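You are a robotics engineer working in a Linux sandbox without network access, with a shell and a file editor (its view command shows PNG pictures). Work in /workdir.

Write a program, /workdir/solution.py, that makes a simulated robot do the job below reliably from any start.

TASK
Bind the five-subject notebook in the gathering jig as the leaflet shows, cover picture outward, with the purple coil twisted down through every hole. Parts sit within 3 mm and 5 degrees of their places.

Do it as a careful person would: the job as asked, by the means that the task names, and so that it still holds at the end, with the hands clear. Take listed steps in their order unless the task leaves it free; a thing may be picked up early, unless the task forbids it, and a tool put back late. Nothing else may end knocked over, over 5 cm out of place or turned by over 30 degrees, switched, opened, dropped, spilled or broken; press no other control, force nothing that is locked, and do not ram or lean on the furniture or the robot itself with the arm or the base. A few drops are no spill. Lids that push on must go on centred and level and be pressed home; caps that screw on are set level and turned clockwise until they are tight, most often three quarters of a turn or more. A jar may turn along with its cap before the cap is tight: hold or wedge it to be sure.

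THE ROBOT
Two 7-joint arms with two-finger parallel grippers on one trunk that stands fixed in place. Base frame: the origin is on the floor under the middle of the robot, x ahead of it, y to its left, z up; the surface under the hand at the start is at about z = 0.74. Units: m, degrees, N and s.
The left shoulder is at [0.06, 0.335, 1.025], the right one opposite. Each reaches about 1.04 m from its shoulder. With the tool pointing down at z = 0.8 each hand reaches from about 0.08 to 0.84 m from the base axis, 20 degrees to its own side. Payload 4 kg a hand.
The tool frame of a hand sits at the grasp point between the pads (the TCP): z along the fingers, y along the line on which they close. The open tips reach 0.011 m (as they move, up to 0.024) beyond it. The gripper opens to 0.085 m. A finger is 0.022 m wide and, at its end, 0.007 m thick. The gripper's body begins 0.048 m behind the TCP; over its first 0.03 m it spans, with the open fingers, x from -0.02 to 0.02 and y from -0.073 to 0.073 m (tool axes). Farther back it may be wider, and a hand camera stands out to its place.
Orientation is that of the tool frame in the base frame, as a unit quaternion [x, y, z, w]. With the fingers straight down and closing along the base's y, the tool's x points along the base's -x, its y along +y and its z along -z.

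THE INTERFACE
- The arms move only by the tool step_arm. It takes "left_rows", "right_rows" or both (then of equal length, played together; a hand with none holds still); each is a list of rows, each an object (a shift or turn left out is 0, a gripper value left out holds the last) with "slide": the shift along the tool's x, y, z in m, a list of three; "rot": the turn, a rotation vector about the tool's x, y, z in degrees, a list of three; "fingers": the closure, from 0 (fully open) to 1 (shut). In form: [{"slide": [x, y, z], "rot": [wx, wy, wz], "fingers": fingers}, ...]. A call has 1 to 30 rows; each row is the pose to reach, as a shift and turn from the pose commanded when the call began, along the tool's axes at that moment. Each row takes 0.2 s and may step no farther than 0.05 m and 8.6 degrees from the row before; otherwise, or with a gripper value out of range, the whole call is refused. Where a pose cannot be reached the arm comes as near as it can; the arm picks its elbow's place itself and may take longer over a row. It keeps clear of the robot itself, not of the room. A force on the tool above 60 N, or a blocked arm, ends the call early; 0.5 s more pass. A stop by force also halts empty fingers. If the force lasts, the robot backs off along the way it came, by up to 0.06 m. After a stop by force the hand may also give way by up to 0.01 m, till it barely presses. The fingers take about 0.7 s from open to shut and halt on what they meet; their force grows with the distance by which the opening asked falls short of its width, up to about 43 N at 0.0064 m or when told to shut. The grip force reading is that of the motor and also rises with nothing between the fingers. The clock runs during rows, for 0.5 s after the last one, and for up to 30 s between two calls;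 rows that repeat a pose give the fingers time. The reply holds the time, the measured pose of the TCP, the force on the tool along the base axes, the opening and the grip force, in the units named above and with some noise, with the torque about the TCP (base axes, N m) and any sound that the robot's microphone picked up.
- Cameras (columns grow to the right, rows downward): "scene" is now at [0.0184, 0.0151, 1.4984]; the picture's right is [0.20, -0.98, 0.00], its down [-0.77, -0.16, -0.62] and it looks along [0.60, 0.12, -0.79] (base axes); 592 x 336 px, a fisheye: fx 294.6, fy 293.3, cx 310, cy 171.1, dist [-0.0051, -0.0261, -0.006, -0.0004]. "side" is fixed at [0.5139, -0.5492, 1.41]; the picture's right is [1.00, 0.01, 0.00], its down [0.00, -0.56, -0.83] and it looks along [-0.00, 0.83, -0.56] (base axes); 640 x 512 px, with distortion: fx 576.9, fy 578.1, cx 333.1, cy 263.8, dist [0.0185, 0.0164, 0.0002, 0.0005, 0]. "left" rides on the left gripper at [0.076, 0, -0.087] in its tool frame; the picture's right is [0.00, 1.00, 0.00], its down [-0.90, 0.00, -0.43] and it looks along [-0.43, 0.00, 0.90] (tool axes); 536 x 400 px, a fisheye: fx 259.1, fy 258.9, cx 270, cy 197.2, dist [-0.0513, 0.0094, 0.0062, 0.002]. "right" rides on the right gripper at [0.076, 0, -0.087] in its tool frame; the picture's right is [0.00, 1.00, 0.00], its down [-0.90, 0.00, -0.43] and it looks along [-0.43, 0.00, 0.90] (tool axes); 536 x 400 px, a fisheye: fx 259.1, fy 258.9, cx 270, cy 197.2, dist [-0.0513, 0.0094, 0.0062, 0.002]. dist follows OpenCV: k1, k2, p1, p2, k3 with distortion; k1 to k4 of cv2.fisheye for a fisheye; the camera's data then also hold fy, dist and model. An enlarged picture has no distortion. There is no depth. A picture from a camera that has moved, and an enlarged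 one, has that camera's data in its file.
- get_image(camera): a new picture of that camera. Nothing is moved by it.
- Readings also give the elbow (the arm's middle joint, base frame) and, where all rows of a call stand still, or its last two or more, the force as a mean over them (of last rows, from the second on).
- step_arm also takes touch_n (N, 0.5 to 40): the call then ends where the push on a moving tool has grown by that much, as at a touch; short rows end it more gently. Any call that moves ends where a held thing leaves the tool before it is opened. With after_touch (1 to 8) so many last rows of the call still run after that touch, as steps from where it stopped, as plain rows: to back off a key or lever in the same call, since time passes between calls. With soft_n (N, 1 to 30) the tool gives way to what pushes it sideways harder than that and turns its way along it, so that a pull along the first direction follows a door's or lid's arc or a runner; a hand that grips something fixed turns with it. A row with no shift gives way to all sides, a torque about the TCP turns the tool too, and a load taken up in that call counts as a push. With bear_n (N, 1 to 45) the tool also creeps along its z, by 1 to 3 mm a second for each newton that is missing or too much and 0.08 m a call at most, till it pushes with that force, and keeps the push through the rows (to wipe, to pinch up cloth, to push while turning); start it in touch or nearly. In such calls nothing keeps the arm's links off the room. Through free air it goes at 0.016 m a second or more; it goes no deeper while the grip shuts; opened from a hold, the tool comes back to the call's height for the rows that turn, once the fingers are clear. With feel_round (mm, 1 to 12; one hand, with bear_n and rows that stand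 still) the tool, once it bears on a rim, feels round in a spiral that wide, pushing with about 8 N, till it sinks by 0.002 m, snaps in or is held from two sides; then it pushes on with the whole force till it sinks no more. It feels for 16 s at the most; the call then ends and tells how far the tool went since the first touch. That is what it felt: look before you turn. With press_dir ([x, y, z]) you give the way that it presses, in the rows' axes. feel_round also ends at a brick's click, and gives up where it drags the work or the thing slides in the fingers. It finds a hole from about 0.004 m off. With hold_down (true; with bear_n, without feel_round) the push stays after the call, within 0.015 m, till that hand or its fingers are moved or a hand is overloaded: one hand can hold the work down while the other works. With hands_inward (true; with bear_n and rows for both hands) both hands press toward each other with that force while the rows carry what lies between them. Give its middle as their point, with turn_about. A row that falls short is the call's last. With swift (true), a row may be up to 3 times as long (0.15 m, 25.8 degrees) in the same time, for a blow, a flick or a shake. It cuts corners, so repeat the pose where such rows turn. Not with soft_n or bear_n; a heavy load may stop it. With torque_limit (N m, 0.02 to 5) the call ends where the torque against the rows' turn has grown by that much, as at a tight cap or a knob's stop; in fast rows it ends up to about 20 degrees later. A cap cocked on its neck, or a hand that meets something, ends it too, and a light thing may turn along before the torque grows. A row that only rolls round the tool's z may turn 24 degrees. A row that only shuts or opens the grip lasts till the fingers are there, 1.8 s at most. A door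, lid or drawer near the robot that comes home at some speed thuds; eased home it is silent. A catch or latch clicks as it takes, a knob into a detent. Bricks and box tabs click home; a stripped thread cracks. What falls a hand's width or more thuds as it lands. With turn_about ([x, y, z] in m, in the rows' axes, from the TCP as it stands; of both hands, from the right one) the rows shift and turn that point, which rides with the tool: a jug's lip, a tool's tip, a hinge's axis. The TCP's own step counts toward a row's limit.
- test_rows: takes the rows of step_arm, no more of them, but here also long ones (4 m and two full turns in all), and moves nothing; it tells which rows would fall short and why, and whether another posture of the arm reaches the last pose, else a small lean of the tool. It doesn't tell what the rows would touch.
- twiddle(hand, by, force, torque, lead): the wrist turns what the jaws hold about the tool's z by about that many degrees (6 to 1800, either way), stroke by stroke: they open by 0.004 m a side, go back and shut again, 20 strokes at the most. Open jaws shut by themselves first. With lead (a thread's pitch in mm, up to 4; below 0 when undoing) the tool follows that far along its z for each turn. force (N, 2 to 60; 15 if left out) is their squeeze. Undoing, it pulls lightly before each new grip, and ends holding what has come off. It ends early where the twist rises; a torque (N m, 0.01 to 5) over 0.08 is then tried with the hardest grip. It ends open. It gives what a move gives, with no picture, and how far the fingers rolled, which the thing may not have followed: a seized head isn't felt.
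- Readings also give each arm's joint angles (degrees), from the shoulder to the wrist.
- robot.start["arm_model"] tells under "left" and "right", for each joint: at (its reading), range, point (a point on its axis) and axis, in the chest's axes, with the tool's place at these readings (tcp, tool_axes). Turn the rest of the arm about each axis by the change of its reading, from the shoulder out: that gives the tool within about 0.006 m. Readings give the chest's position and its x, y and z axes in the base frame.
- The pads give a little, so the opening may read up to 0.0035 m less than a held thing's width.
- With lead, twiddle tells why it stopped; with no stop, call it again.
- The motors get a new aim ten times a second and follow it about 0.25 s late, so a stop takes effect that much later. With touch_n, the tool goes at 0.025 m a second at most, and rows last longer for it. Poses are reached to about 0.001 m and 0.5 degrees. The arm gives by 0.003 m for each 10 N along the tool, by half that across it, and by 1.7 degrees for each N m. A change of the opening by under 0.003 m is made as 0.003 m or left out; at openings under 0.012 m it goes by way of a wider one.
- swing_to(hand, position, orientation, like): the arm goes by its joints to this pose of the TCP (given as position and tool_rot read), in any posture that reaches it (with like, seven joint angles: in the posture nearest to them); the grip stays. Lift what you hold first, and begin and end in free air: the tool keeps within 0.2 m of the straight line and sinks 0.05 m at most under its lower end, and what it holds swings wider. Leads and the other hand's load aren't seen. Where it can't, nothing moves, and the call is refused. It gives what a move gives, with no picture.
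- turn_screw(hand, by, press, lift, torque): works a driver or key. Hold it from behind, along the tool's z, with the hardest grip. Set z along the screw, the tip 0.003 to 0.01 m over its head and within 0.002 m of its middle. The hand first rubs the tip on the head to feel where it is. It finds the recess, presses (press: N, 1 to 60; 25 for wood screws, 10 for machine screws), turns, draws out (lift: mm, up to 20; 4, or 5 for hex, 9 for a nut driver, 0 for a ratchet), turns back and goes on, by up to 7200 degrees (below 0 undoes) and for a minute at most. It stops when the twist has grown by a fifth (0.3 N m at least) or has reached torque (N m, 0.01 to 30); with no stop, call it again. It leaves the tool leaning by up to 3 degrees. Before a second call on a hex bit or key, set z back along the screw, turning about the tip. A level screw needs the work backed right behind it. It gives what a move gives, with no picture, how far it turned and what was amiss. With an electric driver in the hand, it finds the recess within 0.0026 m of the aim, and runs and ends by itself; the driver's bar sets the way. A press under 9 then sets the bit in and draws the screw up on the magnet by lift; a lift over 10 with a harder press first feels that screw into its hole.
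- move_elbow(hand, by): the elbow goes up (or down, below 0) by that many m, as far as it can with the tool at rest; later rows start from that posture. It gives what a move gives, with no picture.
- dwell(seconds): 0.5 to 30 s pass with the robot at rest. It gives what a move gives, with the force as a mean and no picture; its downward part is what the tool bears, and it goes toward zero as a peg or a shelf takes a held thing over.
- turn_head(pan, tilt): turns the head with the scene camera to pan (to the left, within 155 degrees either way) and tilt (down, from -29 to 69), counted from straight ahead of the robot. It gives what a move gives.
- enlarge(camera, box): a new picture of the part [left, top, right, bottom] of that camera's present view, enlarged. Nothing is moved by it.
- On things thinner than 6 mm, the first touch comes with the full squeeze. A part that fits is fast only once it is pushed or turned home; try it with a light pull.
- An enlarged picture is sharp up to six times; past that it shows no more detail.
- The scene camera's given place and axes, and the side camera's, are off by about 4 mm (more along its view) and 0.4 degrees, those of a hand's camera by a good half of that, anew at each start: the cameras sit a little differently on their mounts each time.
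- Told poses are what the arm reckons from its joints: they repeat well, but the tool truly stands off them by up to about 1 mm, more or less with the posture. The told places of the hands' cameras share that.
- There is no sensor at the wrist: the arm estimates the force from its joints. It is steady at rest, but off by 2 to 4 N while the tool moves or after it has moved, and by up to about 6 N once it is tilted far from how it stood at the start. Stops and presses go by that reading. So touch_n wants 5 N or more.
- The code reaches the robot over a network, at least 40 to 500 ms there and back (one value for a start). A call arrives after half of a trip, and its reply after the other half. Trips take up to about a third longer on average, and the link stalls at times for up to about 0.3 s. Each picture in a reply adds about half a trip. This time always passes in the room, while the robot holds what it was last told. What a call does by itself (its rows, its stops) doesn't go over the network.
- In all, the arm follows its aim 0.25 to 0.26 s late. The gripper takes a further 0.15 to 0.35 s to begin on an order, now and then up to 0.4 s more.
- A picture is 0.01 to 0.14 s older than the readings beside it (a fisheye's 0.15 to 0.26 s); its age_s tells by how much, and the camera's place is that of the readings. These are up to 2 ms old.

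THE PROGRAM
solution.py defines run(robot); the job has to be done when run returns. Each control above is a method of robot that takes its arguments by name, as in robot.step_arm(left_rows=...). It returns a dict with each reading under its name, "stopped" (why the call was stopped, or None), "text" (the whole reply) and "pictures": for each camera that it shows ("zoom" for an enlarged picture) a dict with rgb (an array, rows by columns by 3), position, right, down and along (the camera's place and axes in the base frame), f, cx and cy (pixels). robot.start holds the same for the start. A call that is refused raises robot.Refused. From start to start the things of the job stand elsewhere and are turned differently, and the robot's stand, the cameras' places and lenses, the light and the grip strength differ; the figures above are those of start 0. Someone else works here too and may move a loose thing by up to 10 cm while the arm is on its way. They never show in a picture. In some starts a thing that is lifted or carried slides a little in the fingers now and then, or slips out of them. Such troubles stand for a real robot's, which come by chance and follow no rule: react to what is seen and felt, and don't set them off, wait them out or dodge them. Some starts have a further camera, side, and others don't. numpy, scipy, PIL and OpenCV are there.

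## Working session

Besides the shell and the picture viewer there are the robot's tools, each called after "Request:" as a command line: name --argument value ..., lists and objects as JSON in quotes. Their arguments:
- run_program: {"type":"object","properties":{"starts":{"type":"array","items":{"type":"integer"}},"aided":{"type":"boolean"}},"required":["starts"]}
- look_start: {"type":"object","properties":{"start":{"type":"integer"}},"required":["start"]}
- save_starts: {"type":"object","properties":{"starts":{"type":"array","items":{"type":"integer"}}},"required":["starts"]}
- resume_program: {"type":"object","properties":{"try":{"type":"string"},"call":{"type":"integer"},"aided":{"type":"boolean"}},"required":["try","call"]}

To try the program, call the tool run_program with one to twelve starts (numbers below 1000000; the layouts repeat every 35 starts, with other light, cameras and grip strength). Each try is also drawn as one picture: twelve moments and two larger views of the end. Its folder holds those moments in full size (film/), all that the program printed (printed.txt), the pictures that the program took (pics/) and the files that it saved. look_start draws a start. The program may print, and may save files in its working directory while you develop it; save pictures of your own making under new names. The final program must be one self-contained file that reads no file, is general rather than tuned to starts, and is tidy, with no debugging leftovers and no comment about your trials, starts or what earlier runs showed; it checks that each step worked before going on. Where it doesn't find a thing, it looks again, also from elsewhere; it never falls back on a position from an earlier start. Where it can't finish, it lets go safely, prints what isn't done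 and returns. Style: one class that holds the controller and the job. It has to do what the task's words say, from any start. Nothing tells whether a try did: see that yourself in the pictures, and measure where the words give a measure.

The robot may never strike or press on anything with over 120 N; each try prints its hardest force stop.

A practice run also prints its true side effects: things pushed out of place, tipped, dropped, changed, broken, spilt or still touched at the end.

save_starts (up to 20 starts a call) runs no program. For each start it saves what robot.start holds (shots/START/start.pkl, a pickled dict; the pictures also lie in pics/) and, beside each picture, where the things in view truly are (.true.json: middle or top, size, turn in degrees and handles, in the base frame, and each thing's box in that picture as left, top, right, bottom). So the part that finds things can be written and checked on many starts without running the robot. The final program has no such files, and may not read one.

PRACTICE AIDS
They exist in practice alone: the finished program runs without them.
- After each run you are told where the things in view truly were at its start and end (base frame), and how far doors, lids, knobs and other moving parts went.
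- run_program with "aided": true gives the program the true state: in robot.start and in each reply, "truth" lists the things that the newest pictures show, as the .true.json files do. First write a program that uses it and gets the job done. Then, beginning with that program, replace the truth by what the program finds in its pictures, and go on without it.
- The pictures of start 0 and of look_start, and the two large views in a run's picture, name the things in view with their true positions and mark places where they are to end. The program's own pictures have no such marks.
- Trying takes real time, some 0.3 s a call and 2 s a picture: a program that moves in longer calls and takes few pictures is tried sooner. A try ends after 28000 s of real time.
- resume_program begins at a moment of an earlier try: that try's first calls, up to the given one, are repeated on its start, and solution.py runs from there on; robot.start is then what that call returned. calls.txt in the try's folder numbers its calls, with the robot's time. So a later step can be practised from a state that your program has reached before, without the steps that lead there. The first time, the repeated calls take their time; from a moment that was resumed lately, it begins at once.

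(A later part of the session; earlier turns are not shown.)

```bash
cd /workdir/runs; echo ==== 50; tail -28 034_start50/log.txt | cut -c1-230;  echo ==== 53; tail -32 034_start53/log.txt | cut -c1-230
```

```text
==== 50
   [n029 t311]
in 0.0 l 316.7 [0.572, 0.1951, 0.9467] F [-1.1, 0.9, -2.5] T [-0.18, -0.05, 0.31] w 0.0025 j7 -97.6 
 stack [-0.32  6.15  0.15  0.3  -0.09  0.27] 0.86 [-0.08 -0.02 -0.  ]
   [n030 t321]
   T b(-1.1 2.1 -0.5|0 80) p(-3.0 2.1 -0.8|0 80) p(-6.2 2.1 -0.4|0 80) p(-8.1 2.1 -0.7|0 80) p(-10.3 2.1 -0.1|0 80) p(-13.2 6.1 -0.6|0 79)
 find cover None rack [ 1.47 -1.14 -0.22] 0.65 sheet [-0.01  0.02  0.03  0.17 -0.2   0.19] 0.90 True
   [n031 t321]
plan cover left 0 1 15 [ -6.  34.   0.  67.   0.  79. -98.]
 find cover left rack [-1.93  1.2   0.24] 0.65 sheet [ 0.06 -0.85  0.02  0.09  0.09 -0.26] 0.76 True
   [n032 t327]
 find cover left rack [-0.11 -0.09  0.02] 0.66 sheet [-0.04 -0.65  0.02  0.07  0.23 -0.48] 0.81 True
   [n033 t329]
shut l 334.2 [0.613, 0.394, 0.9149] F [0.4, 1.1, 0.0] T [-0.24, 0.09, 0.18] w 0.0017 j7 -96.1 
 held [-0.12  0.06 -0.18 -0.23  0.34  0.11] 0.85
   [n034 t340]
in 0.0 l 345.3 [0.5696, 0.1917, 0.9465] F [-0.7, 1.8, -0.2] T [-0.31, -0.15, 0.16] w 0.0017 j7 -105.2 
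 stack [-0.28 15.81 -0.17 -0.44  2.95 -0.54] 0.34 [-0.09 -0.31 -0.3 ]
   [n035 t350]
   T b(-1.1 2.1 -0.5|0 80) p(-3.0 2.1 -0.8|0 80) p(-6.2 2.1 -0.4|0 80) p(-8.1 2.1 -0.7|0 80) p(-10.3 2.1 -0.1|0 80) p(-13.2 6.1 -0.6|0 80) f(-15.2 1.1 -0.9|0 80)
 stack [-0.29 15.78 -0.17 -0.55  2.95 -0.65] 0.33 [ 0.01 -0.31 -0.3 ]
   [n036 t354]
   T b(-1.1 2.1 -0.5|0 80) p(-3.0 2.1 -0.8|0 80) p(-6.2 2.1 -0.4|0 80) p(-8.1 2.1 -0.7|0 80) p(-10.3 2.1 -0.1|0 80) p(-13.2 6.1 -0.6|0 80) f(-15.2 1.1 -0.9|0 80)
 stack [-0.28 15.79 -0.16 -0.31  2.93 -0.37] 0.34 [ 0.01 -0.29 -0.3 ]
   [n037 t354]
   T b(-1.1 2.1 -0.5|0 80) p(-3.0 2.1 -0.8|0 80) p(-6.2 2.1 -0.4|0 80) p(-8.1 2.1 -0.7|0 80) p(-10.3 2.1 -0.1|0 80) p(-13.2 6.1 -0.6|0 80) f(-15.2 1.1 -0.9|0 80)
Not done: gathering the sheets, squaring the stack, bringing the coil, twisting the coil in, the last check (the cover sheet is not seen in the pocket).
SETBACK the cover sheet is not seen in the pocket 354.0
saved end 354.0
==== 53
saved square_stack 411.0
right [-22.8, 67.2, -79.1, 110.8, -13.7, -25.2, -110.6]
anchor [-1.27  1.48 -0.15  0.23  0.18  0.15] 0.92
   [n037 t434]
 coil None [ 2.49 -0.14 -0.07  0.07 -2.61  5.26] [0.88 0.86 0.83 0.7  0.4  0.35 0.23 0.2 ]
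   [n038 t434]
take coil 30 -130 [  34.   19.   17.  110.   34.   52. -106.]
 coil left [ 2.46  0.91  0.    0.   -2.62  4.71] [0.58 0.56 0.53 0.45 0.31 0.29 0.27 0.2 ]
   [n039 t439]
coil l 445.2 [0.5133, 0.3683, 0.898] F [0.8, -1.1, 0.7] T [0.0, -0.34, 0.15] w 0.0296 j7 -108.6 
   [n040 t452]
   -10 az -130 coil [-0.2  0.  13.4 -0.3 -0. ] 0.97 cover [0.4 1.2 0.9] 0.99 lag -10 F [-1.1, -1.0, -0.1] w 0.0296 t 452.0
     0 az -119 coil [ 3.8  1.  10.5 -0.2 -1.3] 0.99 cover [0.4 1.3 0.9] 0.98 lag 0 F [-2.1, -0.8, 0.0] w 0.0296 t 458.6
anchor [ 0.61  0.42  0.93 -0.05  0.1  -0.03] 0.97
   [n041 t460]
   [n042 t462]
     0 az -119 coil [ 3.6 -0.  10.1 -0.2 -1.4] 0.97 cover [0.  0.2 0.1] 0.98 lag 0 F [-2.1, -0.9, -0.2] w 0.0296 t 461.7
     0 az -119 coil [-0.2 -0.7  7.7 -0.4 -0.7] 0.98 cover [0.  0.3 0. ] 0.97 lag 0 F [-1.3, 0.1, 0.2] w 0.0296 t 463.8
     0 az -119 coil [ 0.2  0.3 -0.6  0.1 -0.1] 0.97 cover [-0.   0.2  0. ] 0.97 lag 0 F [-1.4, -0.3, 0.0] w 0.0296 t 465.4
saved start_coil 465.4
   -59 az -179 coil [ 2.2  2.6  0.8  1.7 -1.6] 0.94 cover [-0.  -0.   0.1] 0.95 lag 0 F [-0.6, -0.4, 1.4] w 0.0296 t 468.9
   T b(-1.1 0.1 -0.5|0 80) p(-3.0 0.1 -0.8|0 80) p(-5.2 0.1 -0.2|0 80) p(-8.1 0.1 -0.7|0 80) p(-10.3 0.1 -0.1|0 80) p(-13.2 0.1 -0.6|0 80) f(-15.4 0.1 0.0|0 80) s(-7.8 58.1 152.7|-56 84)
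saved p0 468.9
STOPPED sweep stopped in row 7 (left hand): the arm was blocked (upper arm on something outside); the commanded pose is now the measured one
   232 az -239 coil [-1.3  0.4  0.8  0.5 -0.1] 0.31 cover [-2.6  0.5 -0. ] 0.91 lag 352 F [-0.3, 3.1, 2.1] w 0.0304 t 472.1
BACK 232 352 0.0022
   T b(-3.1 1.1 5.3|0 81) p(-5.2 -0.9 5.9|0 81) p(-7.2 0.1 -0.5|1 81) p(-10.3 0.1 -0.1|1 81) p(-12.2 0.1 -0.4|1 81) p(-14.2 0.1 -0.8|1 81) f(-16.4 0.1 -0.1|1 81) s(-15.4 34.1 161.5|-77 81)
   570 az -179 coil [ 1.9 -3.9 -1.7  1.5  0.5] 0.33 cover [-4.1  0.6  0. ] 0.87 lag 277 F [-3.1, 0.3, 0.4] w 0.0315 t 476.4
   510 az -239 coil [-4.  -4.8 -1.4  1.8 -0.8] 0.45 cover [-1.8  2.5 -0.8] 0.63 lag 0 F [1.4, -0.2, 0.8] w 0.0296 t 480.1
Not done: twisting the coil in, the last check (the left hand has no room to turn the coil).
SETBACK the left hand has no room to turn the coil 481.9
saved end 481.9
```

```bash
cd /workdir/runs; ls 034_start43/film; tail -22 034_start43/calls.txt; grep -h "plan green\|^in " */log.txt | grep -A1 "plan green" | grep -v "^--" | cut -c1-140 | paste - - | awk '{print $3,$4,$5,$6,$0}' | cut -c1-190 | sort | tail -50
```

```text
00_0s.png
01_14s.png
02_30s.png
03_49s.png
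04_67s.png
05_91s.png
06_110s.png
07_138s.png
08_155s.png
09_173s.png
10_212s.png
11_228s.png
63 179.0 s get_image
64 181.3 s step_arm
65 181.6 s enlarge
66 182.1 s get_image
67 185.2 s step_arm
68 187.0 s step_arm
69 192.9 s step_arm
70 193.2 s enlarge
71 194.6 s step_arm
72 199.4 s step_arm
73 202.1 s step_arm
74 202.5 s enlarge
75 203.9 s step_arm
76 208.7 s step_arm
77 211.6 s step_arm
78 211.9 s enlarge
79 213.3 s step_arm
80 218.1 s step_arm
81 220.8 s step_arm
82 222.4 s step_arm
83 223.5 s step_arm
84 227.6 s swing_to
l 157.5 [0.6647, 0.1916, in 0.0 l 157.5 [0.6647, 0.1916, 0.9318] F [-0.1, 0.1, -0.7] T [0.05, -0.15, -0.13] w 0.0024 j7 -103.0 	plan green left 5 -1 30 [-8. 44. -2. 50. -4. 76. 92.]
l 161.8 [0.5645, 0.2423, in 0.0 l 161.8 [0.5645, 0.2423, 0.9302] F [0.4, 0.1, -0.7] T [0.02, -0.04, -0.04] w 0.0023 j7 -98.7 	plan green left -15 1 30 [ 11.  42.   7.  56.  10.  71. -90.]
l 161.8 [0.6132, 0.2399, in 0.0 l 161.8 [0.6132, 0.2399, 0.9313] F [0.3, 0.2, -1.0] T [0.01, 0.14, 0.21] w 0.0024 j7 -100.3 	plan green left 0 1 15 [ -6.  35.   0.  64.   0.  80. -94.]
l 161.9 [0.6649, 0.1869, in 0.0 l 161.9 [0.6649, 0.1869, 0.9304] F [0.4, -1.3, -4.9] T [0.38, 0.18, 0.08] w 0.0023 j7 -104.7 	plan green left 0 1 30 [ -2.  43.  -1.  51.  -2.  77. -73.]
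l 162.4 [0.665, 0.1872, in 0.0 l 162.4 [0.665, 0.1872, 0.9295] F [0.2, -2.0, -2.0] T [0.35, 0.07, 0.2] w 0.0023 j7 -106.2 	plan green left 0 1 30 [ -2.  41.  -1.  54.  -2.  74. -72.]
l 168.1 [0.6139, 0.1916, in 0.0 l 168.1 [0.6139, 0.1916, 0.932] F [0.6, -1.3, 2.1] T [0.18, -0.01, 0.02] w 0.0025 j7 -102.9 	plan green left 15 1 30 [-10.  44.  -6.  52. -11.  73. -89.]
l 176.8 [0.5644, 0.1418, in 0.0 l 176.8 [0.5644, 0.1418, 0.9308] F [0.6, -0.8, 0.1] T [0.32, 0.01, 0.02] w 0.0024 j7 -109.3 	plan green left 0 1 15 [-11.  44.   0.  48.  -0.  87. -64.]
l 177.1 [0.6651, 0.1865, in 0.0 l 177.1 [0.6651, 0.1865, 0.9367] F [0.7, 0.2, 0.1] T [0.17, 0.11, 0.09] w 0.0023 j7 -106.4 	plan green left 0 1 30 [ -2.  40.  -1.  57.  -3.  72. -71.]
l 182.0 [0.614, 0.136, in 0.0 l 182.0 [0.614, 0.136, 0.9316] F [-0.7, 0.4, 0.5] T [0.04, -0.02, 0.1] w 0.0024 j7 -113.7 	plan green left -15 1 45 [  3.  36.   4.  68.   7.  53. -75.]
l 183.0 [0.6648, 0.1922, in 0.0 l 183.0 [0.6648, 0.1922, 0.9314] F [2.3, -1.4, 0.2] T [0.13, 0.18, 0.22] w 0.0024 j7 73.9 	plan green left 0 1 15 [ -2.  52.   1.  33.  -1.  95. -82.]
l 184.7 [0.5644, 0.1912, in 0.0 l 184.7 [0.5644, 0.1912, 0.9311] F [0.4, 0.9, -1.3] T [-0.14, 0.1, 0.19] w 0.0025 j7 -107.2 	plan green left 0 1 30 [ -9.  40.  -1.  57.  -3.  72. -71.]
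l 184.8 [0.5652, 0.1906, in 0.0 l 184.8 [0.5652, 0.1906, 0.9314] F [0.0, 0.1, 0.5] T [-0.17, -0.01, 0.02] w 0.0023 j7 71.0 	plan green left 0 1 15 [ -7.  44.   1.  49.  -0.  87. -98.]
l 185.9 [0.6141, 0.1352, in 0.0 l 185.9 [0.6141, 0.1352, 0.9305] F [-0.2, -1.0, 1.1] T [0.09, 0.09, -0.04] w 0.0023 j7 -113.7 	plan green left 0 -1 30 [-7. 43.  2. 51.  3. 75. 67.]
l 186.9 [0.565, 0.1911, in 0.0 l 186.9 [0.565, 0.1911, 0.9318] F [-2.6, 0.7, -1.2] T [-0.29, -0.39, 0.14] w 0.0024 j7 -105.8 	plan green left 0 1 15 [  3.  47.   1.  42.  -0.  90. -81.]
l 187.5 [0.5643, 0.192, in 0.0 l 187.5 [0.5643, 0.192, 0.9321] F [-0.3, -0.2, -0.4] T [0.02, 0.02, 0.08] w 0.0025 j7 -106.8 	plan green left 0 1 15 [-12.  50.   1.  36.  -0.  93. -90.]
l 188.4 [0.5649, 0.2402, in 0.0 l 188.4 [0.5649, 0.2402, 0.9317] F [1.2, -1.0, 1.6] T [0.04, 0.11, 0.04] w 0.0024 j7 -101.3 	plan green left 0 -1 30 [-6. 40.  1. 57.  0. 72. 87.]
l 190.2 [0.6643, 0.1425, in 0.0 l 190.2 [0.6643, 0.1425, 0.9328] F [-2.4, 1.1, 0.6] T [-0.23, -0.58, 0.06] w 0.0025 j7 70.8 	plan green left 0 1 30 [ -4.  43.   1.  51.  -0.  75. -91.]
l 190.4 [0.6159, 0.1418, in 0.0 l 190.4 [0.6159, 0.1418, 0.9318] F [1.2, -1.0, 1.3] T [0.26, 0.12, 0.2] w 0.0024 j7 -107.9 	plan green left 0 1 30 [-13.  42.  -0.  54.  -1.  74. -85.]
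l 191.8 [0.5654, 0.2426, in 0.0 l 191.8 [0.5654, 0.2426, 0.9313] F [-0.4, -1.2, 0.4] T [0.07, 0.13, -0.07] w 0.0024 j7 -100.8 	plan green left 0 1 15 [ -7.  44.   1.  48.  -0.  87. -97.]
l 194.7 [0.6652, 0.1397, in 0.0 l 194.7 [0.6652, 0.1397, 0.9373] F [0.9, -0.4, 7.9] T [0.12, -0.02, 0.08] w 0.0023 j7 -106.9 	plan green left 0 1 15 [ -4.  47.   1.  43.  -0.  90. -81.]
l 199.4 [0.616, 0.1484, in 9.3 l 199.4 [0.616, 0.1484, 0.9395] F [-0.3, 1.1, 0.9] T [-0.21, -0.1, 0.1] w 0.0023 j7 -98.8 stopped in row 20 (left hand): the force on	plan green left -15 1 15 
l 200.5 [0.6151, 0.1392, in 0.0 l 200.5 [0.6151, 0.1392, 0.9323] F [-1.0, -0.3, 0.0] T [-0.07, -0.21, 0.05] w 0.0023 j7 -110.3 	
l 214.0 [0.6145, 0.1422, in 0.0 l 214.0 [0.6145, 0.1422, 0.9322] F [0.3, -0.6, 0.4] T [0.07, -0.14, 0.05] w 0.0023 j7 71.6 	plan green left -15 1 15 [  8.  50.   7.  39.  10.  90. -88.]
l 258.1 [0.6644, 0.1396, in 0.0 l 258.1 [0.6644, 0.1396, 0.9321] F [-0.1, 0.1, -2.2] T [-0.04, -0.03, 0.15] w 0.0024 j7 -106.9 	plan green left 0 1 15 [-12.  49.   1.  37.  -1.  93. -85.]
l 260.0 [0.6645, 0.1387, in 0.0 l 260.0 [0.6645, 0.1387, 0.9366] F [1.2, -1.4, -3.2] T [0.05, 0.16, -0.06] w 0.0024 j7 -107.1 	plan green left 0 -1 15 [-12.  41.   0.  53.  -0.  85.  80.]
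left -15 1 45 plan green left -15 1 45 [  1.  39. -11.  63.  22.  60. -93.]	in 0.0 l 196.3 [0.6637, 0.1362, 0.9307] F [-2.0, -2.2, 1.1] T [0.17, -0.23, 0.0] w 0.0024 j7 -114.7 
left -15 1 45 plan green left -15 1 45 [  4.  36.   4.  69.   7.  53. -75.]	plan green left -15 1 30 [  5.  43.   5.  52.   8.  71. -74.]
left 0 -1 30 plan green left 0 -1 30 [-7. 43.  2. 52.  3. 75. 67.]	in 0.0 l 196.3 [0.6653, 0.1905, 0.9316] F [2.4, 1.3, 0.4] T [-0.02, 0.3, 0.06] w 0.0023 j7 73.9 
left 0 -1 45 plan green left 0 -1 45 [-5. 34.  1. 69.  1. 58. 86.]	in 0.0 l 184.7 [0.6657, 0.1397, 0.9319] F [-0.5, 0.3, -0.8] T [-0.04, -0.14, 0.13] w 0.0022 j7 70.2 
left 0 1 15 plan green left 0 1 15 [  3.  47.   1.  42.  -0.  90. -80.]	in 0.0 l 182.0 [0.5639, 0.1408, 0.9318] F [0.5, -1.1, 0.5] T [0.1, 0.18, -0.06] w 0.0024 j7 -108.5 
left 0 1 30 plan green left 0 1 30 [ -2.  40.  -1.  57.  -3.  72. -71.]	in 0.0 l 187.6 [0.6158, 0.1419, 0.9326] F [1.4, -2.1, 0.6] T [0.29, 0.18, 0.28] w 0.0024 j7 -108.2 
left 10 1 30 plan green left 10 1 30 [ -6.  44.  -4.  51.  -7.  74. -93.]	in 0.0 l 194.5 [0.6135, 0.1461, 0.9335] F [1.8, 0.2, 0.5] T [-0.14, 0.2, 0.02] w 0.0023 j7 -103.2 
left 5 1 30 plan green left 5 1 30 [ -7.  40.  -3.  58.  -5.  73. -77.]	in 0.0 l 185.2 [0.6648, 0.1429, 0.9312] F [-2.1, -0.3, 0.9] T [-0.15, -0.4, 0.08] w 0.0023 j7 -105.6 
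```

View /workdir/runs/034_start43/film.png

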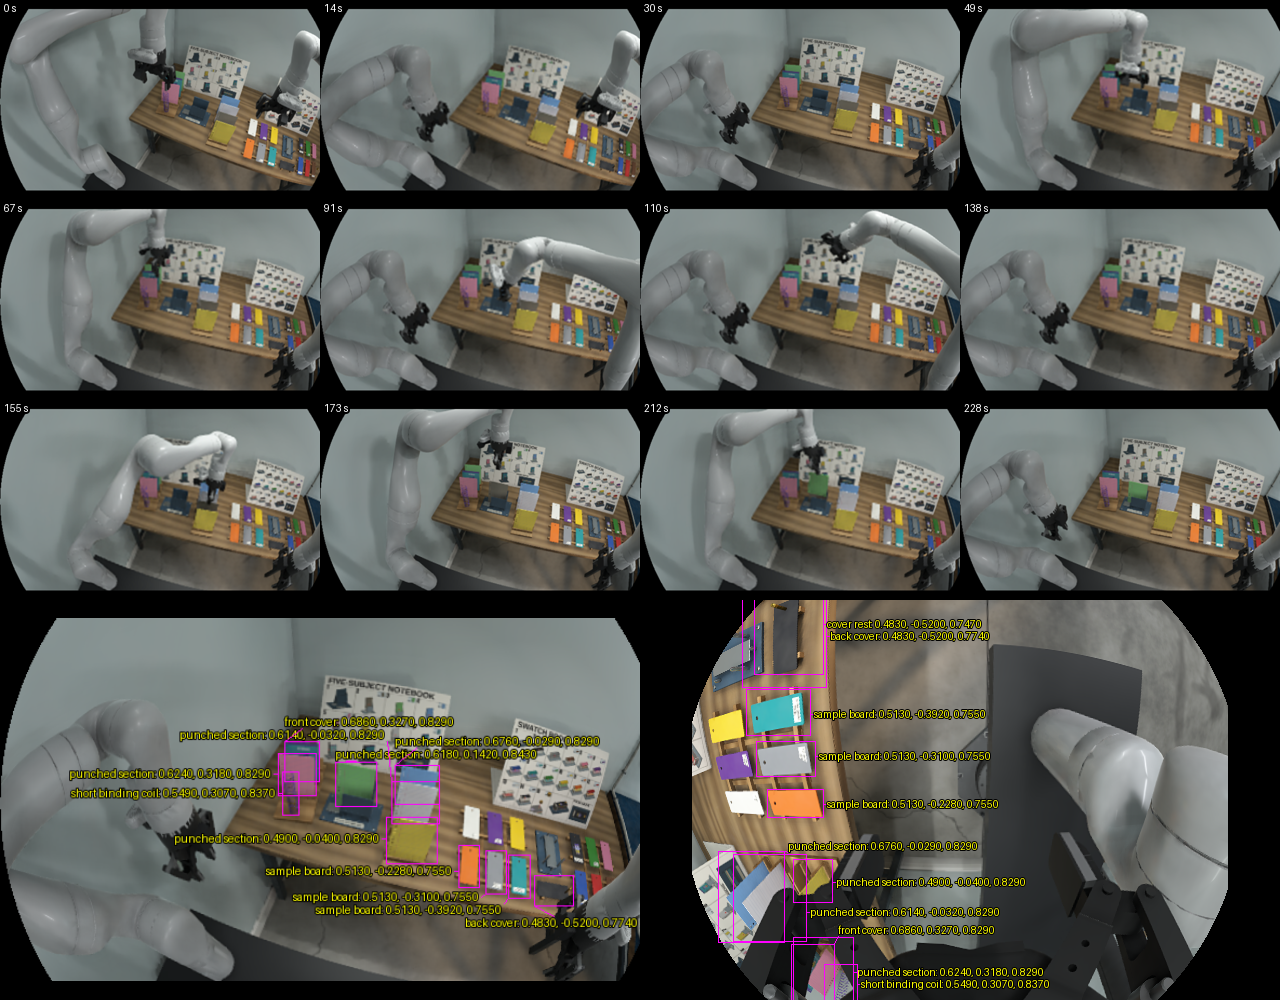

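```bash
cd /workdir/runs; grep "^in 9" 034_start43/log.txt; grep -h "^in [1-9]" */log.txt | cut -c1-330; python3 -c "
import cv2,numpy as np
a=[cv2.imread('034_start43/n%03d.jpg'%i) for i in (9,10,11)]
cv2.imwrite('/workdir/v/a.png',np.hstack([cv2.resize(i,(640,640)) for i in a]))"
```

```text
in 9.3 l 199.4 [0.616, 0.1484, 0.9395] F [-0.3, 1.1, 0.9] T [-0.21, -0.1, 0.1] w 0.0023 j7 -98.8 stopped in row 20 (left hand): the force on the tool changed by as much as was asked; the commanded pose now lies on the row's line, as far along as the tool got
in 9.2 l 208.7 [0.6162, 0.1483, 0.9397] F [0.9, 0.6, 3.4] T [-0.08, 0.15, 0.09] w 0.0023 j7 -98.4 stopped in row 20 (left hand): the force on the tool changed by as much as was asked; the commanded pose now lies on the row's line, as far along as the tool got
in 9.0 l 218.1 [0.6154, 0.1489, 0.9399] F [0.3, -0.8, 2.7] T [0.22, -0.05, -0.06] w 0.0023 j7 -97.6 stopped in row 20 (left hand): the force on the tool changed by as much as was asked; the commanded pose now lies on the row's line, as far along as the tool got
in 56.0 l 404.3 [0.6675, 0.1574, 1.003] F [0.0, -1.6, 0.0] T [0.15, 0.09, 0.03] w 0.0024 j7 97.5 stopped in row 5 (left hand): the force on the tool changed by as much as was asked; the commanded pose now lies on the row's line, as far along as the tool got
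in 9.3 l 199.4 [0.616, 0.1484, 0.9395] F [-0.3, 1.1, 0.9] T [-0.21, -0.1, 0.1] w 0.0023 j7 -98.8 stopped in row 20 (left hand): the force on the tool changed by as much as was asked; the commanded pose now lies on the row's line, as far along as the tool got
in 9.2 l 208.7 [0.6162, 0.1483, 0.9397] F [0.9, 0.6, 3.4] T [-0.08, 0.15, 0.09] w 0.0023 j7 -98.4 stopped in row 20 (left hand): the force on the tool changed by as much as was asked; the commanded pose now lies on the row's line, as far along as the tool got
in 9.0 l 218.1 [0.6154, 0.1489, 0.9399] F [0.3, -0.8, 2.7] T [0.22, -0.05, -0.06] w 0.0023 j7 -97.6 stopped in row 20 (left hand): the force on the tool changed by as much as was asked; the commanded pose now lies on the row's line, as far along as the tool got
```

View /workdir/v/a.png

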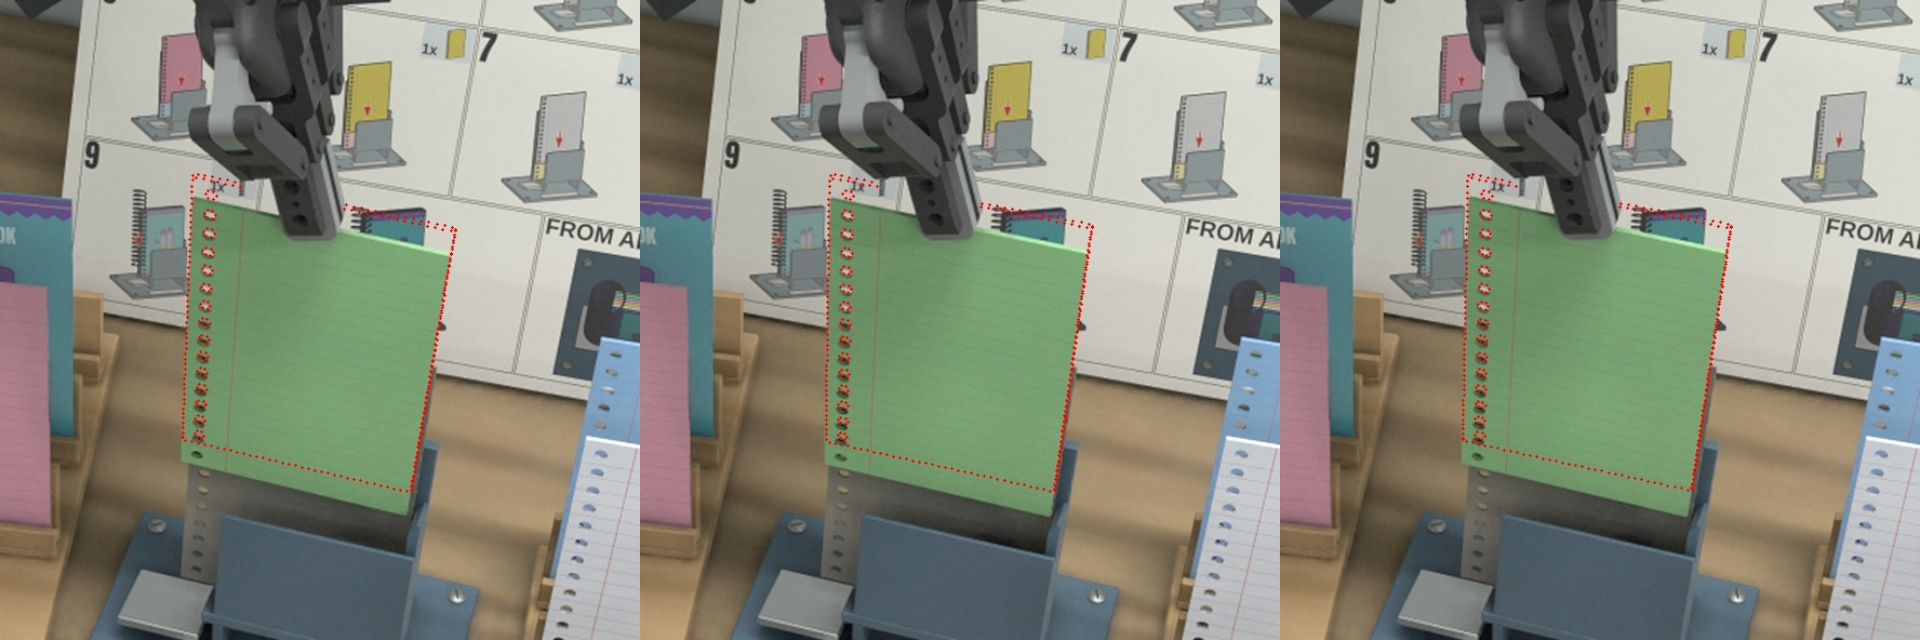

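```bash
cd /workdir/runs; grep "^ held" 03*/log.txt 029*/log.txt 028*/log.txt 2>/dev/null | tr -d '[]' | awk '{ if ($5>1.5||$5<-1.5||$9<0.7||$3>2||$3<-2||$7>1.5||$7<-1.5) print }'; grep -h "^ held" 03*/log.txt | wc -l; grep -A3 "^LOST" */log.txt | cut -c1-420
```

```text
031_start39/log.txt: held -0.7  -0.01 -1.62 -0.57 -0.02  0.24 0.93
031_start43/log.txt: held -0.32 -0.05  2.66 -0.09  0.06  0.43 0.92
031_start43/log.txt: held -2.1   0.09  2.19 -0.22  0.32  0.42 0.87
031_start46/log.txt: held -2.06 -0.04  1.88 -0.15  0.    0.23 0.81
031_start47/log.txt: held  0.4   0.06 -2.65  0.13  0.06  1.02 0.92
033_start39/log.txt: held -0.53 -0.03 -1.78 -0.36  0.04  0.31 0.91
033_start40/log.txt: held  0.51 -0.    3.87  0.6   0.09  0.25 0.89
033_start40/log.txt: held  0.59 -0.04 -1.65  0.07  0.16  0.07 0.89
033_start40/log.txt: held  0.17 -0.07 -1.86  0.    0.14  0.05 0.86
033_start40/log.txt: held  2.33 -0.07 -1.58 -0.04  0.06 -0.12 0.86
033_start40/log.txt: held  0.81 -0.08 -1.75  0.13  0.13 -0.26 0.88
033_start40/log.txt: held  1.25 -0.07 -2.51 -0.21  0.25 -0.09 0.79
033_start40/log.txt: held  0.41 -0.    5.73 -0.5   0.24  0.18 0.89
033_start41/log.txt: held  0.63 -0.1   1.69 -0.08  0.26 -0.02 0.90
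033_start41/log.txt: held  2.07  0.05  0.34 -0.38  0.14  0.08 0.88
033_start42/log.txt: held -0.42 -0.04 -2.31 -0.01 -0.21  0.3  0.90
033_start42/log.txt: held -2.41 -0.07 -0.48  0.04  0.21  0.39 0.93
033_start42/log.txt: held -1.27 -0.03 -1.79 -0.08 -0.06  0.46 0.88
033_start42/log.txt: held -1.2  -0.04 -2.39 -0.15  0.2   0.09 0.80
033_start44/log.txt: held -1.25 -0.07 -2.53  0.1  -0.06 -0.15 0.74
033_start44/log.txt: held -1.95 -0.1  -2.96  0.04  0.19 -0.1  0.77
033_start44/log.txt: held -0.89  0.12 -0.51  0.82 -0.21 -0.26 0.66
033_start44/log.txt: held -0.64 -0.11 -2.87  0.06  0.18 -0.22 0.74
033_start44/log.txt: held -1.84 -0.1  -2.76  0.17  0.04 -0.38 0.76
033_start44/log.txt: held -0.47 -0.16  3.45  0.14  0.16 -0.36 0.78
033_start45/log.txt: held  1.36 -0.02 -1.57 -0.08 -0.29  0.42 0.96
033_start45/log.txt: held  0.19  0.03 -1.52 -0.29  0.05  0.65 0.89
033_start45/log.txt: held  0.01 -0.04 -1.62 -0.02 -0.    0.19 0.93
033_start45/log.txt: held  2.13  0.08  0.03 -0.34 -0.14  0.58 0.81
033_start47/log.txt: held  0.67  0.01 -2.06  0.14  0.31  0.72 0.94
033_start47/log.txt: held  1.26 -0.03 -1.98  0.17  0.02  0.68 0.94
033_start47/log.txt: held  0.29  0.02 -2.21  0.23  0.15  0.77 0.89
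033_start47/log.txt: held  1.93  0.06 -1.29 -0.15 -1.82 -1.55 0.52
033_start47/log.txt: held  1.29  0.04 -0.78  0.38 -0.52 -0.79 0.63
033_start48/log.txt: held  0.99 -0.04 -2.71 -0.1  -0.29  0.08 0.81
033_start48/log.txt: held  0.37 -0.08 -2.31 -0.12  0.37  0.04 0.78
033_start48/log.txt: held  0.38 -0.11 -2.92 -0.05 -0.05 -0.08 0.81
033_start48/log.txt: held  2.27 -0.11 -2.91 -0.14  0.01 -0.16 0.78
033_start48/log.txt: held -0.12 -0.07 -2.21 -0.01  0.08  0.05 0.80
033_start48/log.txt: held  0.01 -0.08 -2.34 -0.19 -0.04 -0.15 0.77
033_start48/log.txt: held  0.56 -0.   -1.59 -0.35  0.09 -0.07 0.87
033_start50/log.txt: held -0.01  0.01 -1.58  0.1   0.03  0.23 0.90
033_start50/log.txt: held  0.47 -0.03 -1.88  0.01  0.12  0.25 0.89
033_start54/log.txt: held  0.13  0.05 -1.51  0.1   0.06  0.18 0.96
034_start35/log.txt: held  0.05  0.05  1.52  0.66 -0.04  0.5  0.81
034_start36/log.txt: held  0.35 -0.06 -2.    0.18 -0.25  0.27 0.94
034_start36/log.txt: held  0.38 -0.01  1.49 -0.9  -0.46  0.57 0.65
034_start37/log.txt: held  0.46 -0.09 -1.72 -0.11 -0.2  -0.11 0.94
034_start37/log.txt: held -0.43  0.08  5.62  0.15 -0.08  0.25 0.90
034_start37/log.txt: held -0.63 -0.13  3.31  0.18  0.27  0.07 0.91
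034_start37/log.txt: held -2.61  0.01  2.99 -0.25 -0.18 -0.19 0.83
034_start38/log.txt: held  2.92  0.09 -0.08 -0.29  0.07  0.2  0.77
034_start43/log.txt: held -1.59  0.01  0.01 -0.16  1.33 -0.37 0.61
034_start43/log.txt: held -0.12  0.01  0.46 -0.24  0.15 -0.22 0.60
034_start43/log.txt: held  0.02  0.    0.23 -0.27 -0.06 -0.3  0.62
034_start46/log.txt: held -1.19  0.01  2.86  0.14 -0.19  0.42 0.80
034_start46/log.txt: held -1.25  0.    1.75  1.45  0.11  0.29 0.73
034_start47/log.txt: held  2.82 -0.06 -0.93 -0.44  0.01  0.88 0.94
034_start47/log.txt: held  0.86 -0.01  2.43  0.18 -0.12  0.87 0.88
034_start47/log.txt: held  1.16 -0.03 -2.47  0.19 -0.19  0.54 0.95
034_start47/log.txt: held  0.57 -0.   -2.34  0.16  0.27  0.68 0.90
034_start47/log.txt: held  4.32  0.04 -0.19 -0.28 -0.17  0.4  0.95
034_start49/log.txt: held  2.24 -0.08 -0.87 -0.27  0.27  0.01 0.90
034_start49/log.txt: held -0.2  -0.08 -1.65 -0.3  -0.01  0.08 0.90
034_start50/log.txt: held  0.2   0.   -2.02  0.15 -0.07  0.26 0.89
034_start50/log.txt: held  2.15 -0.08 -2.11  0.08  0.09  0.07 0.87
034_start50/log.txt: held  0.07 -0.01 -1.69  0.03  0.15  0.24 0.89
034_start50/log.txt: held  0.47 -0.07 -1.58  0.04 -0.09 -0.08 0.85
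034_start51/log.txt: held  1.46 -0.04 -1.68 -0.05  0.21 -0.03 0.79
034_start51/log.txt: held  3.22 -0.06 -1.61 -0.06  0.03 -0.   0.80
034_start51/log.txt: held  1.16 -0.03  2.01 -0.21  0.08  0.33 0.88
034_start53/log.txt: held -0.26 -0.07 -1.69  0.16  0.12  0.15 0.89
034_start54/log.txt: held  2.78 -0.08 -1.3  -0.06  0.07  0.23 0.94
034_start54/log.txt: held 3.75 0.08 0.53 0.08 0.22 0.12 0.92
029_start1/log.txt: held -2.18 -0.04 -1.53  0.07 -0.22  0.34 0.88
029_start1/log.txt: held  0.22 -0.09 -2.72  0.14  0.04  0.09 0.86
029_start1/log.txt: held -1.43 -0.07 -1.61  0.01  0.14  0.2  0.89
029_start1/log.txt: held  0.94 -0.1  -2.81  0.12  0.04  0.08 0.88
029_start12/log.txt: held -0.5   0.05 -2.49 -0.35 -0.09  0.13 0.97
029_start18/log.txt: held -0.8   0.06 -2.12 -0.14 -0.11  0.23 0.94
029_start18/log.txt: held -2.33  0.03 -0.75 -0.04 -0.1   0.23 0.94
029_start18/log.txt: held -0.52 -0.03  1.61  0.11  0.55  0.32 0.92
029_start18/log.txt: held -0.59  0.02 -2.23  0.01 -1.06  0.2  0.74
029_start2/log.txt: held -0.97 -0.04 -2.05 -0.17  0.12 -0.12 0.81
029_start7/log.txt: held  0.66  0.01 -3.59  0.11  0.01  0.53 0.92
029_start7/log.txt: held  0.12 -0.01 -4.43 -0.05 -0.05  0.43 0.91
029_start7/log.txt: held -1.21  0.   -3.84  0.02  0.03  0.38 0.92
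029_start7/log.txt: held  2.55 -0.05 -4.17 -0.03  0.02  0.39 0.93
029_start7/log.txt: held -0.06 -0.01 -3.43  0.01  0.37  0.51 0.94
029_start7/log.txt: held  0.87 -0.1  -4.4   0.13  0.16  0.03 0.86
029_start7/log.txt: held  2.72  0.09 -2.11 -0.24  0.01  0.29 0.87
172
029_start18/log.txt:LOST yellow
029_start18/log.txt-lost l 276.1 [0.5766, -0.0564, 0.9689] F [0.5, -0.1, 0.0] T [-0.01, 0.1, -0.15] w 0.0 j7 -132.0 stopped in row 7 (left hand): the held thing left the tool; the commanded pose is now the measured one
029_start18/log.txt-time_s: 276.1
029_start18/log.txt-left_position: [0.5766, -0.0564, 0.9689]
--
031_start43/log.txt:LOST yellow
031_start43/log.txt-lost l 295.2 [0.5383, 0.0656, 1.1055] F [0.7, 0.4, 0.0] T [-0.16, 0.04, 0.04] w 0.0 j7 -119.9 stopped in row 17 (left hand): the held thing left the tool; the commanded pose is now the measured one
031_start43/log.txt-time_s: 295.2
031_start43/log.txt-left_position: [0.5383, 0.0656, 1.1055]
--
031_start46/log.txt:LOST green
031_start46/log.txt-lost l 155.5 [0.7272, 0.3591, 0.9694] F [1.0, -0.5, -1.6] T [0.13, 0.14, 0.03] w 0.0 j7 -74.3 stopped in row 7 (left hand): the held thing left the tool; the commanded pose is now the measured one
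031_start46/log.txt-time_s: 155.5
031_start46/log.txt-left_position: [0.7272, 0.3591, 0.9694]
--
033_start41/log.txt:LOST pink
033_start41/log.txt-lost l 246.8 [0.5023, 0.3681, 0.9644] F [0.1, 2.0, 0.9] T [-0.46, 0.05, 0.1] w 0.0 j7 -93.2 stopped in row 7 (left hand): the held thing left the tool; the commanded pose is now the measured one
033_start41/log.txt-time_s: 246.8
033_start41/log.txt-left_position: [0.5023, 0.3681, 0.9644]
--
033_start54/log.txt:LOST white
033_start54/log.txt-lost l 318.1 [0.671, -0.0423, 0.9674] F [0.4, -2.1, 0.1] T [0.48, -0.16, 0.16] w 0.0 j7 -129.7 stopped in row 7 (left hand): the held thing left the tool; the commanded pose is now the measured one
033_start54/log.txt-time_s: 318.1
033_start54/log.txt-left_position: [0.671, -0.0423, 0.9674]
```

```bash
cd /workdir/runs; python3 -c "
import cv2,numpy as np
a=[cv2.imread('034_start50/n%03d.jpg'%i) for i in (1,31,36)]
cv2.imwrite('/workdir/v/a.png',np.hstack([cv2.resize(i,(560,560)) for i in a]))"; grep -h "^ stack" 03[34]*/log.txt | tr -d '[]' | awk '{n++; if ($8<0.7||$10>0.12||$10<-0.12||$11>0.12||$11<-0.12) print}  END{print n}'
```

```text
 stack 0.12 2.96 0.05 0.65 0.13 0.82 0.68 0.21 0.03 0.04
 stack -0.51  1.87  0.18 -0.4   2.52 -0.43 0.83  0.15 -0.26 -0.28
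 stack  0.16  5.29 -0.39  0.2   0.01 -0.38 0.95 -0.1  -0.2  -0.23
 stack -0.25  2.31 -0.26  0.21 -0.07 -0.67 0.88 -0.07 -0.21 -0.25
 stack -0.39  2.66  1.09  0.86 -0.33  1.39 0.62 0.09 0.01 0.  
 stack -0.86  4.31  0.33 -0.28  2.99  0.14 0.81 -0.02 -0.22 -0.25
 stack -0.14  2.4   0.14  0.33 -0.62 -0.53 0.85 -0.01 -0.2  -0.25
 stack -0.37  2.95  0.15  0.6   0.97  0.13 0.65  0.17  0.02 -0.03
 stack  0.3   7.67 -0.74  0.09  0.18 -0.61 0.94 -0.05 -0.24 -0.24
 stack -0.33  3.56  0.25  0.77  1.12  1.2  0.69  0.29  0.03 -0.01
 stack  0.29  2.33 -0.19  0.65 -0.44  0.31 0.69  0.21  0.03 -0.02
 stack -0.21  1.71  0.17  0.38 -0.68 -0.64 0.81 -0.09 -0.21 -0.23
 stack -0.42  3.41 -0.05  0.66  0.89  1.07 0.66  0.08 -0.02  0.  
 stack -0.19  2.14  0.21  1.11  0.5   1.7  0.65 -0.   -0.   -0.01
 stack  0.22  2.07 -0.25  0.06 -0.34 -0.67 0.95  0.14 -0.23 -0.25
 stack  0.21  1.48 -0.18  0.28 -0.47 -0.08 0.87 -0.06 -0.23 -0.24
 stack -0.02  1.33  0.05  0.12 -0.65 -0.07 0.93  0.02 -0.19 -0.23
 stack  0.21  0.66 -0.45  0.05 -0.34 -1.56 0.83 -0.09 -0.2  -0.23
 stack  0.27  8.25 -0.5   0.08 -0.03 -0.5  0.90  0.03 -0.24 -0.25
 stack -0.11  2.91  0.51  1.03  0.1   1.23 0.66 -0.38  0.02  0.03
 stack -0.63  1.85  0.42 -0.21  2.61 -0.29 0.80 -0.08 -0.16 -0.19
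 stack -0.24  5.54 -0.04  0.9   1.48  1.39 0.62  0.16  0.03 -0.01
 stack -0.02  4.63 -0.11  0.78  0.51  1.08 0.69 -0.04 -0.    0.  
 stack -0.06  2.99  0.1   0.81  0.33  1.16 0.69 0.23 0.03 0.02
 stack  0.07  2.26 -0.34  0.16 -0.26 -0.91 0.88  0.18 -0.24 -0.28
 stack  0.01  3.51  0.66  0.86 -0.16  1.24 0.67 -0.23  0.01  0.02
 stack  0.1   1.23  0.09  0.22 -0.64  0.02 0.83 -0.01 -0.19 -0.21
 stack -0.59  1.94  0.7  -0.46  2.1   0.12 0.81 -0.22 -0.17 -0.24
 stack -0.28 15.81 -0.17 -0.44  2.95 -0.54 0.34 -0.09 -0.31 -0.3 
 stack -0.29 15.78 -0.17 -0.55  2.95 -0.65 0.33  0.01 -0.31 -0.3 
 stack -0.28 15.79 -0.16 -0.31  2.93 -0.37 0.34  0.01 -0.29 -0.3 
 stack -0.17  1.84 -0.18  0.44 -0.24 -0.84 0.86 -0.11 -0.21 -0.24
 stack  0.21  1.74 -0.61 -0.04  0.15 -1.02 0.90 -0.06 -0.22 -0.26
 stack -0.23  1.94 -0.25  0.14 -0.24 -0.97 0.82 -0.12 -0.23 -0.25
153
```

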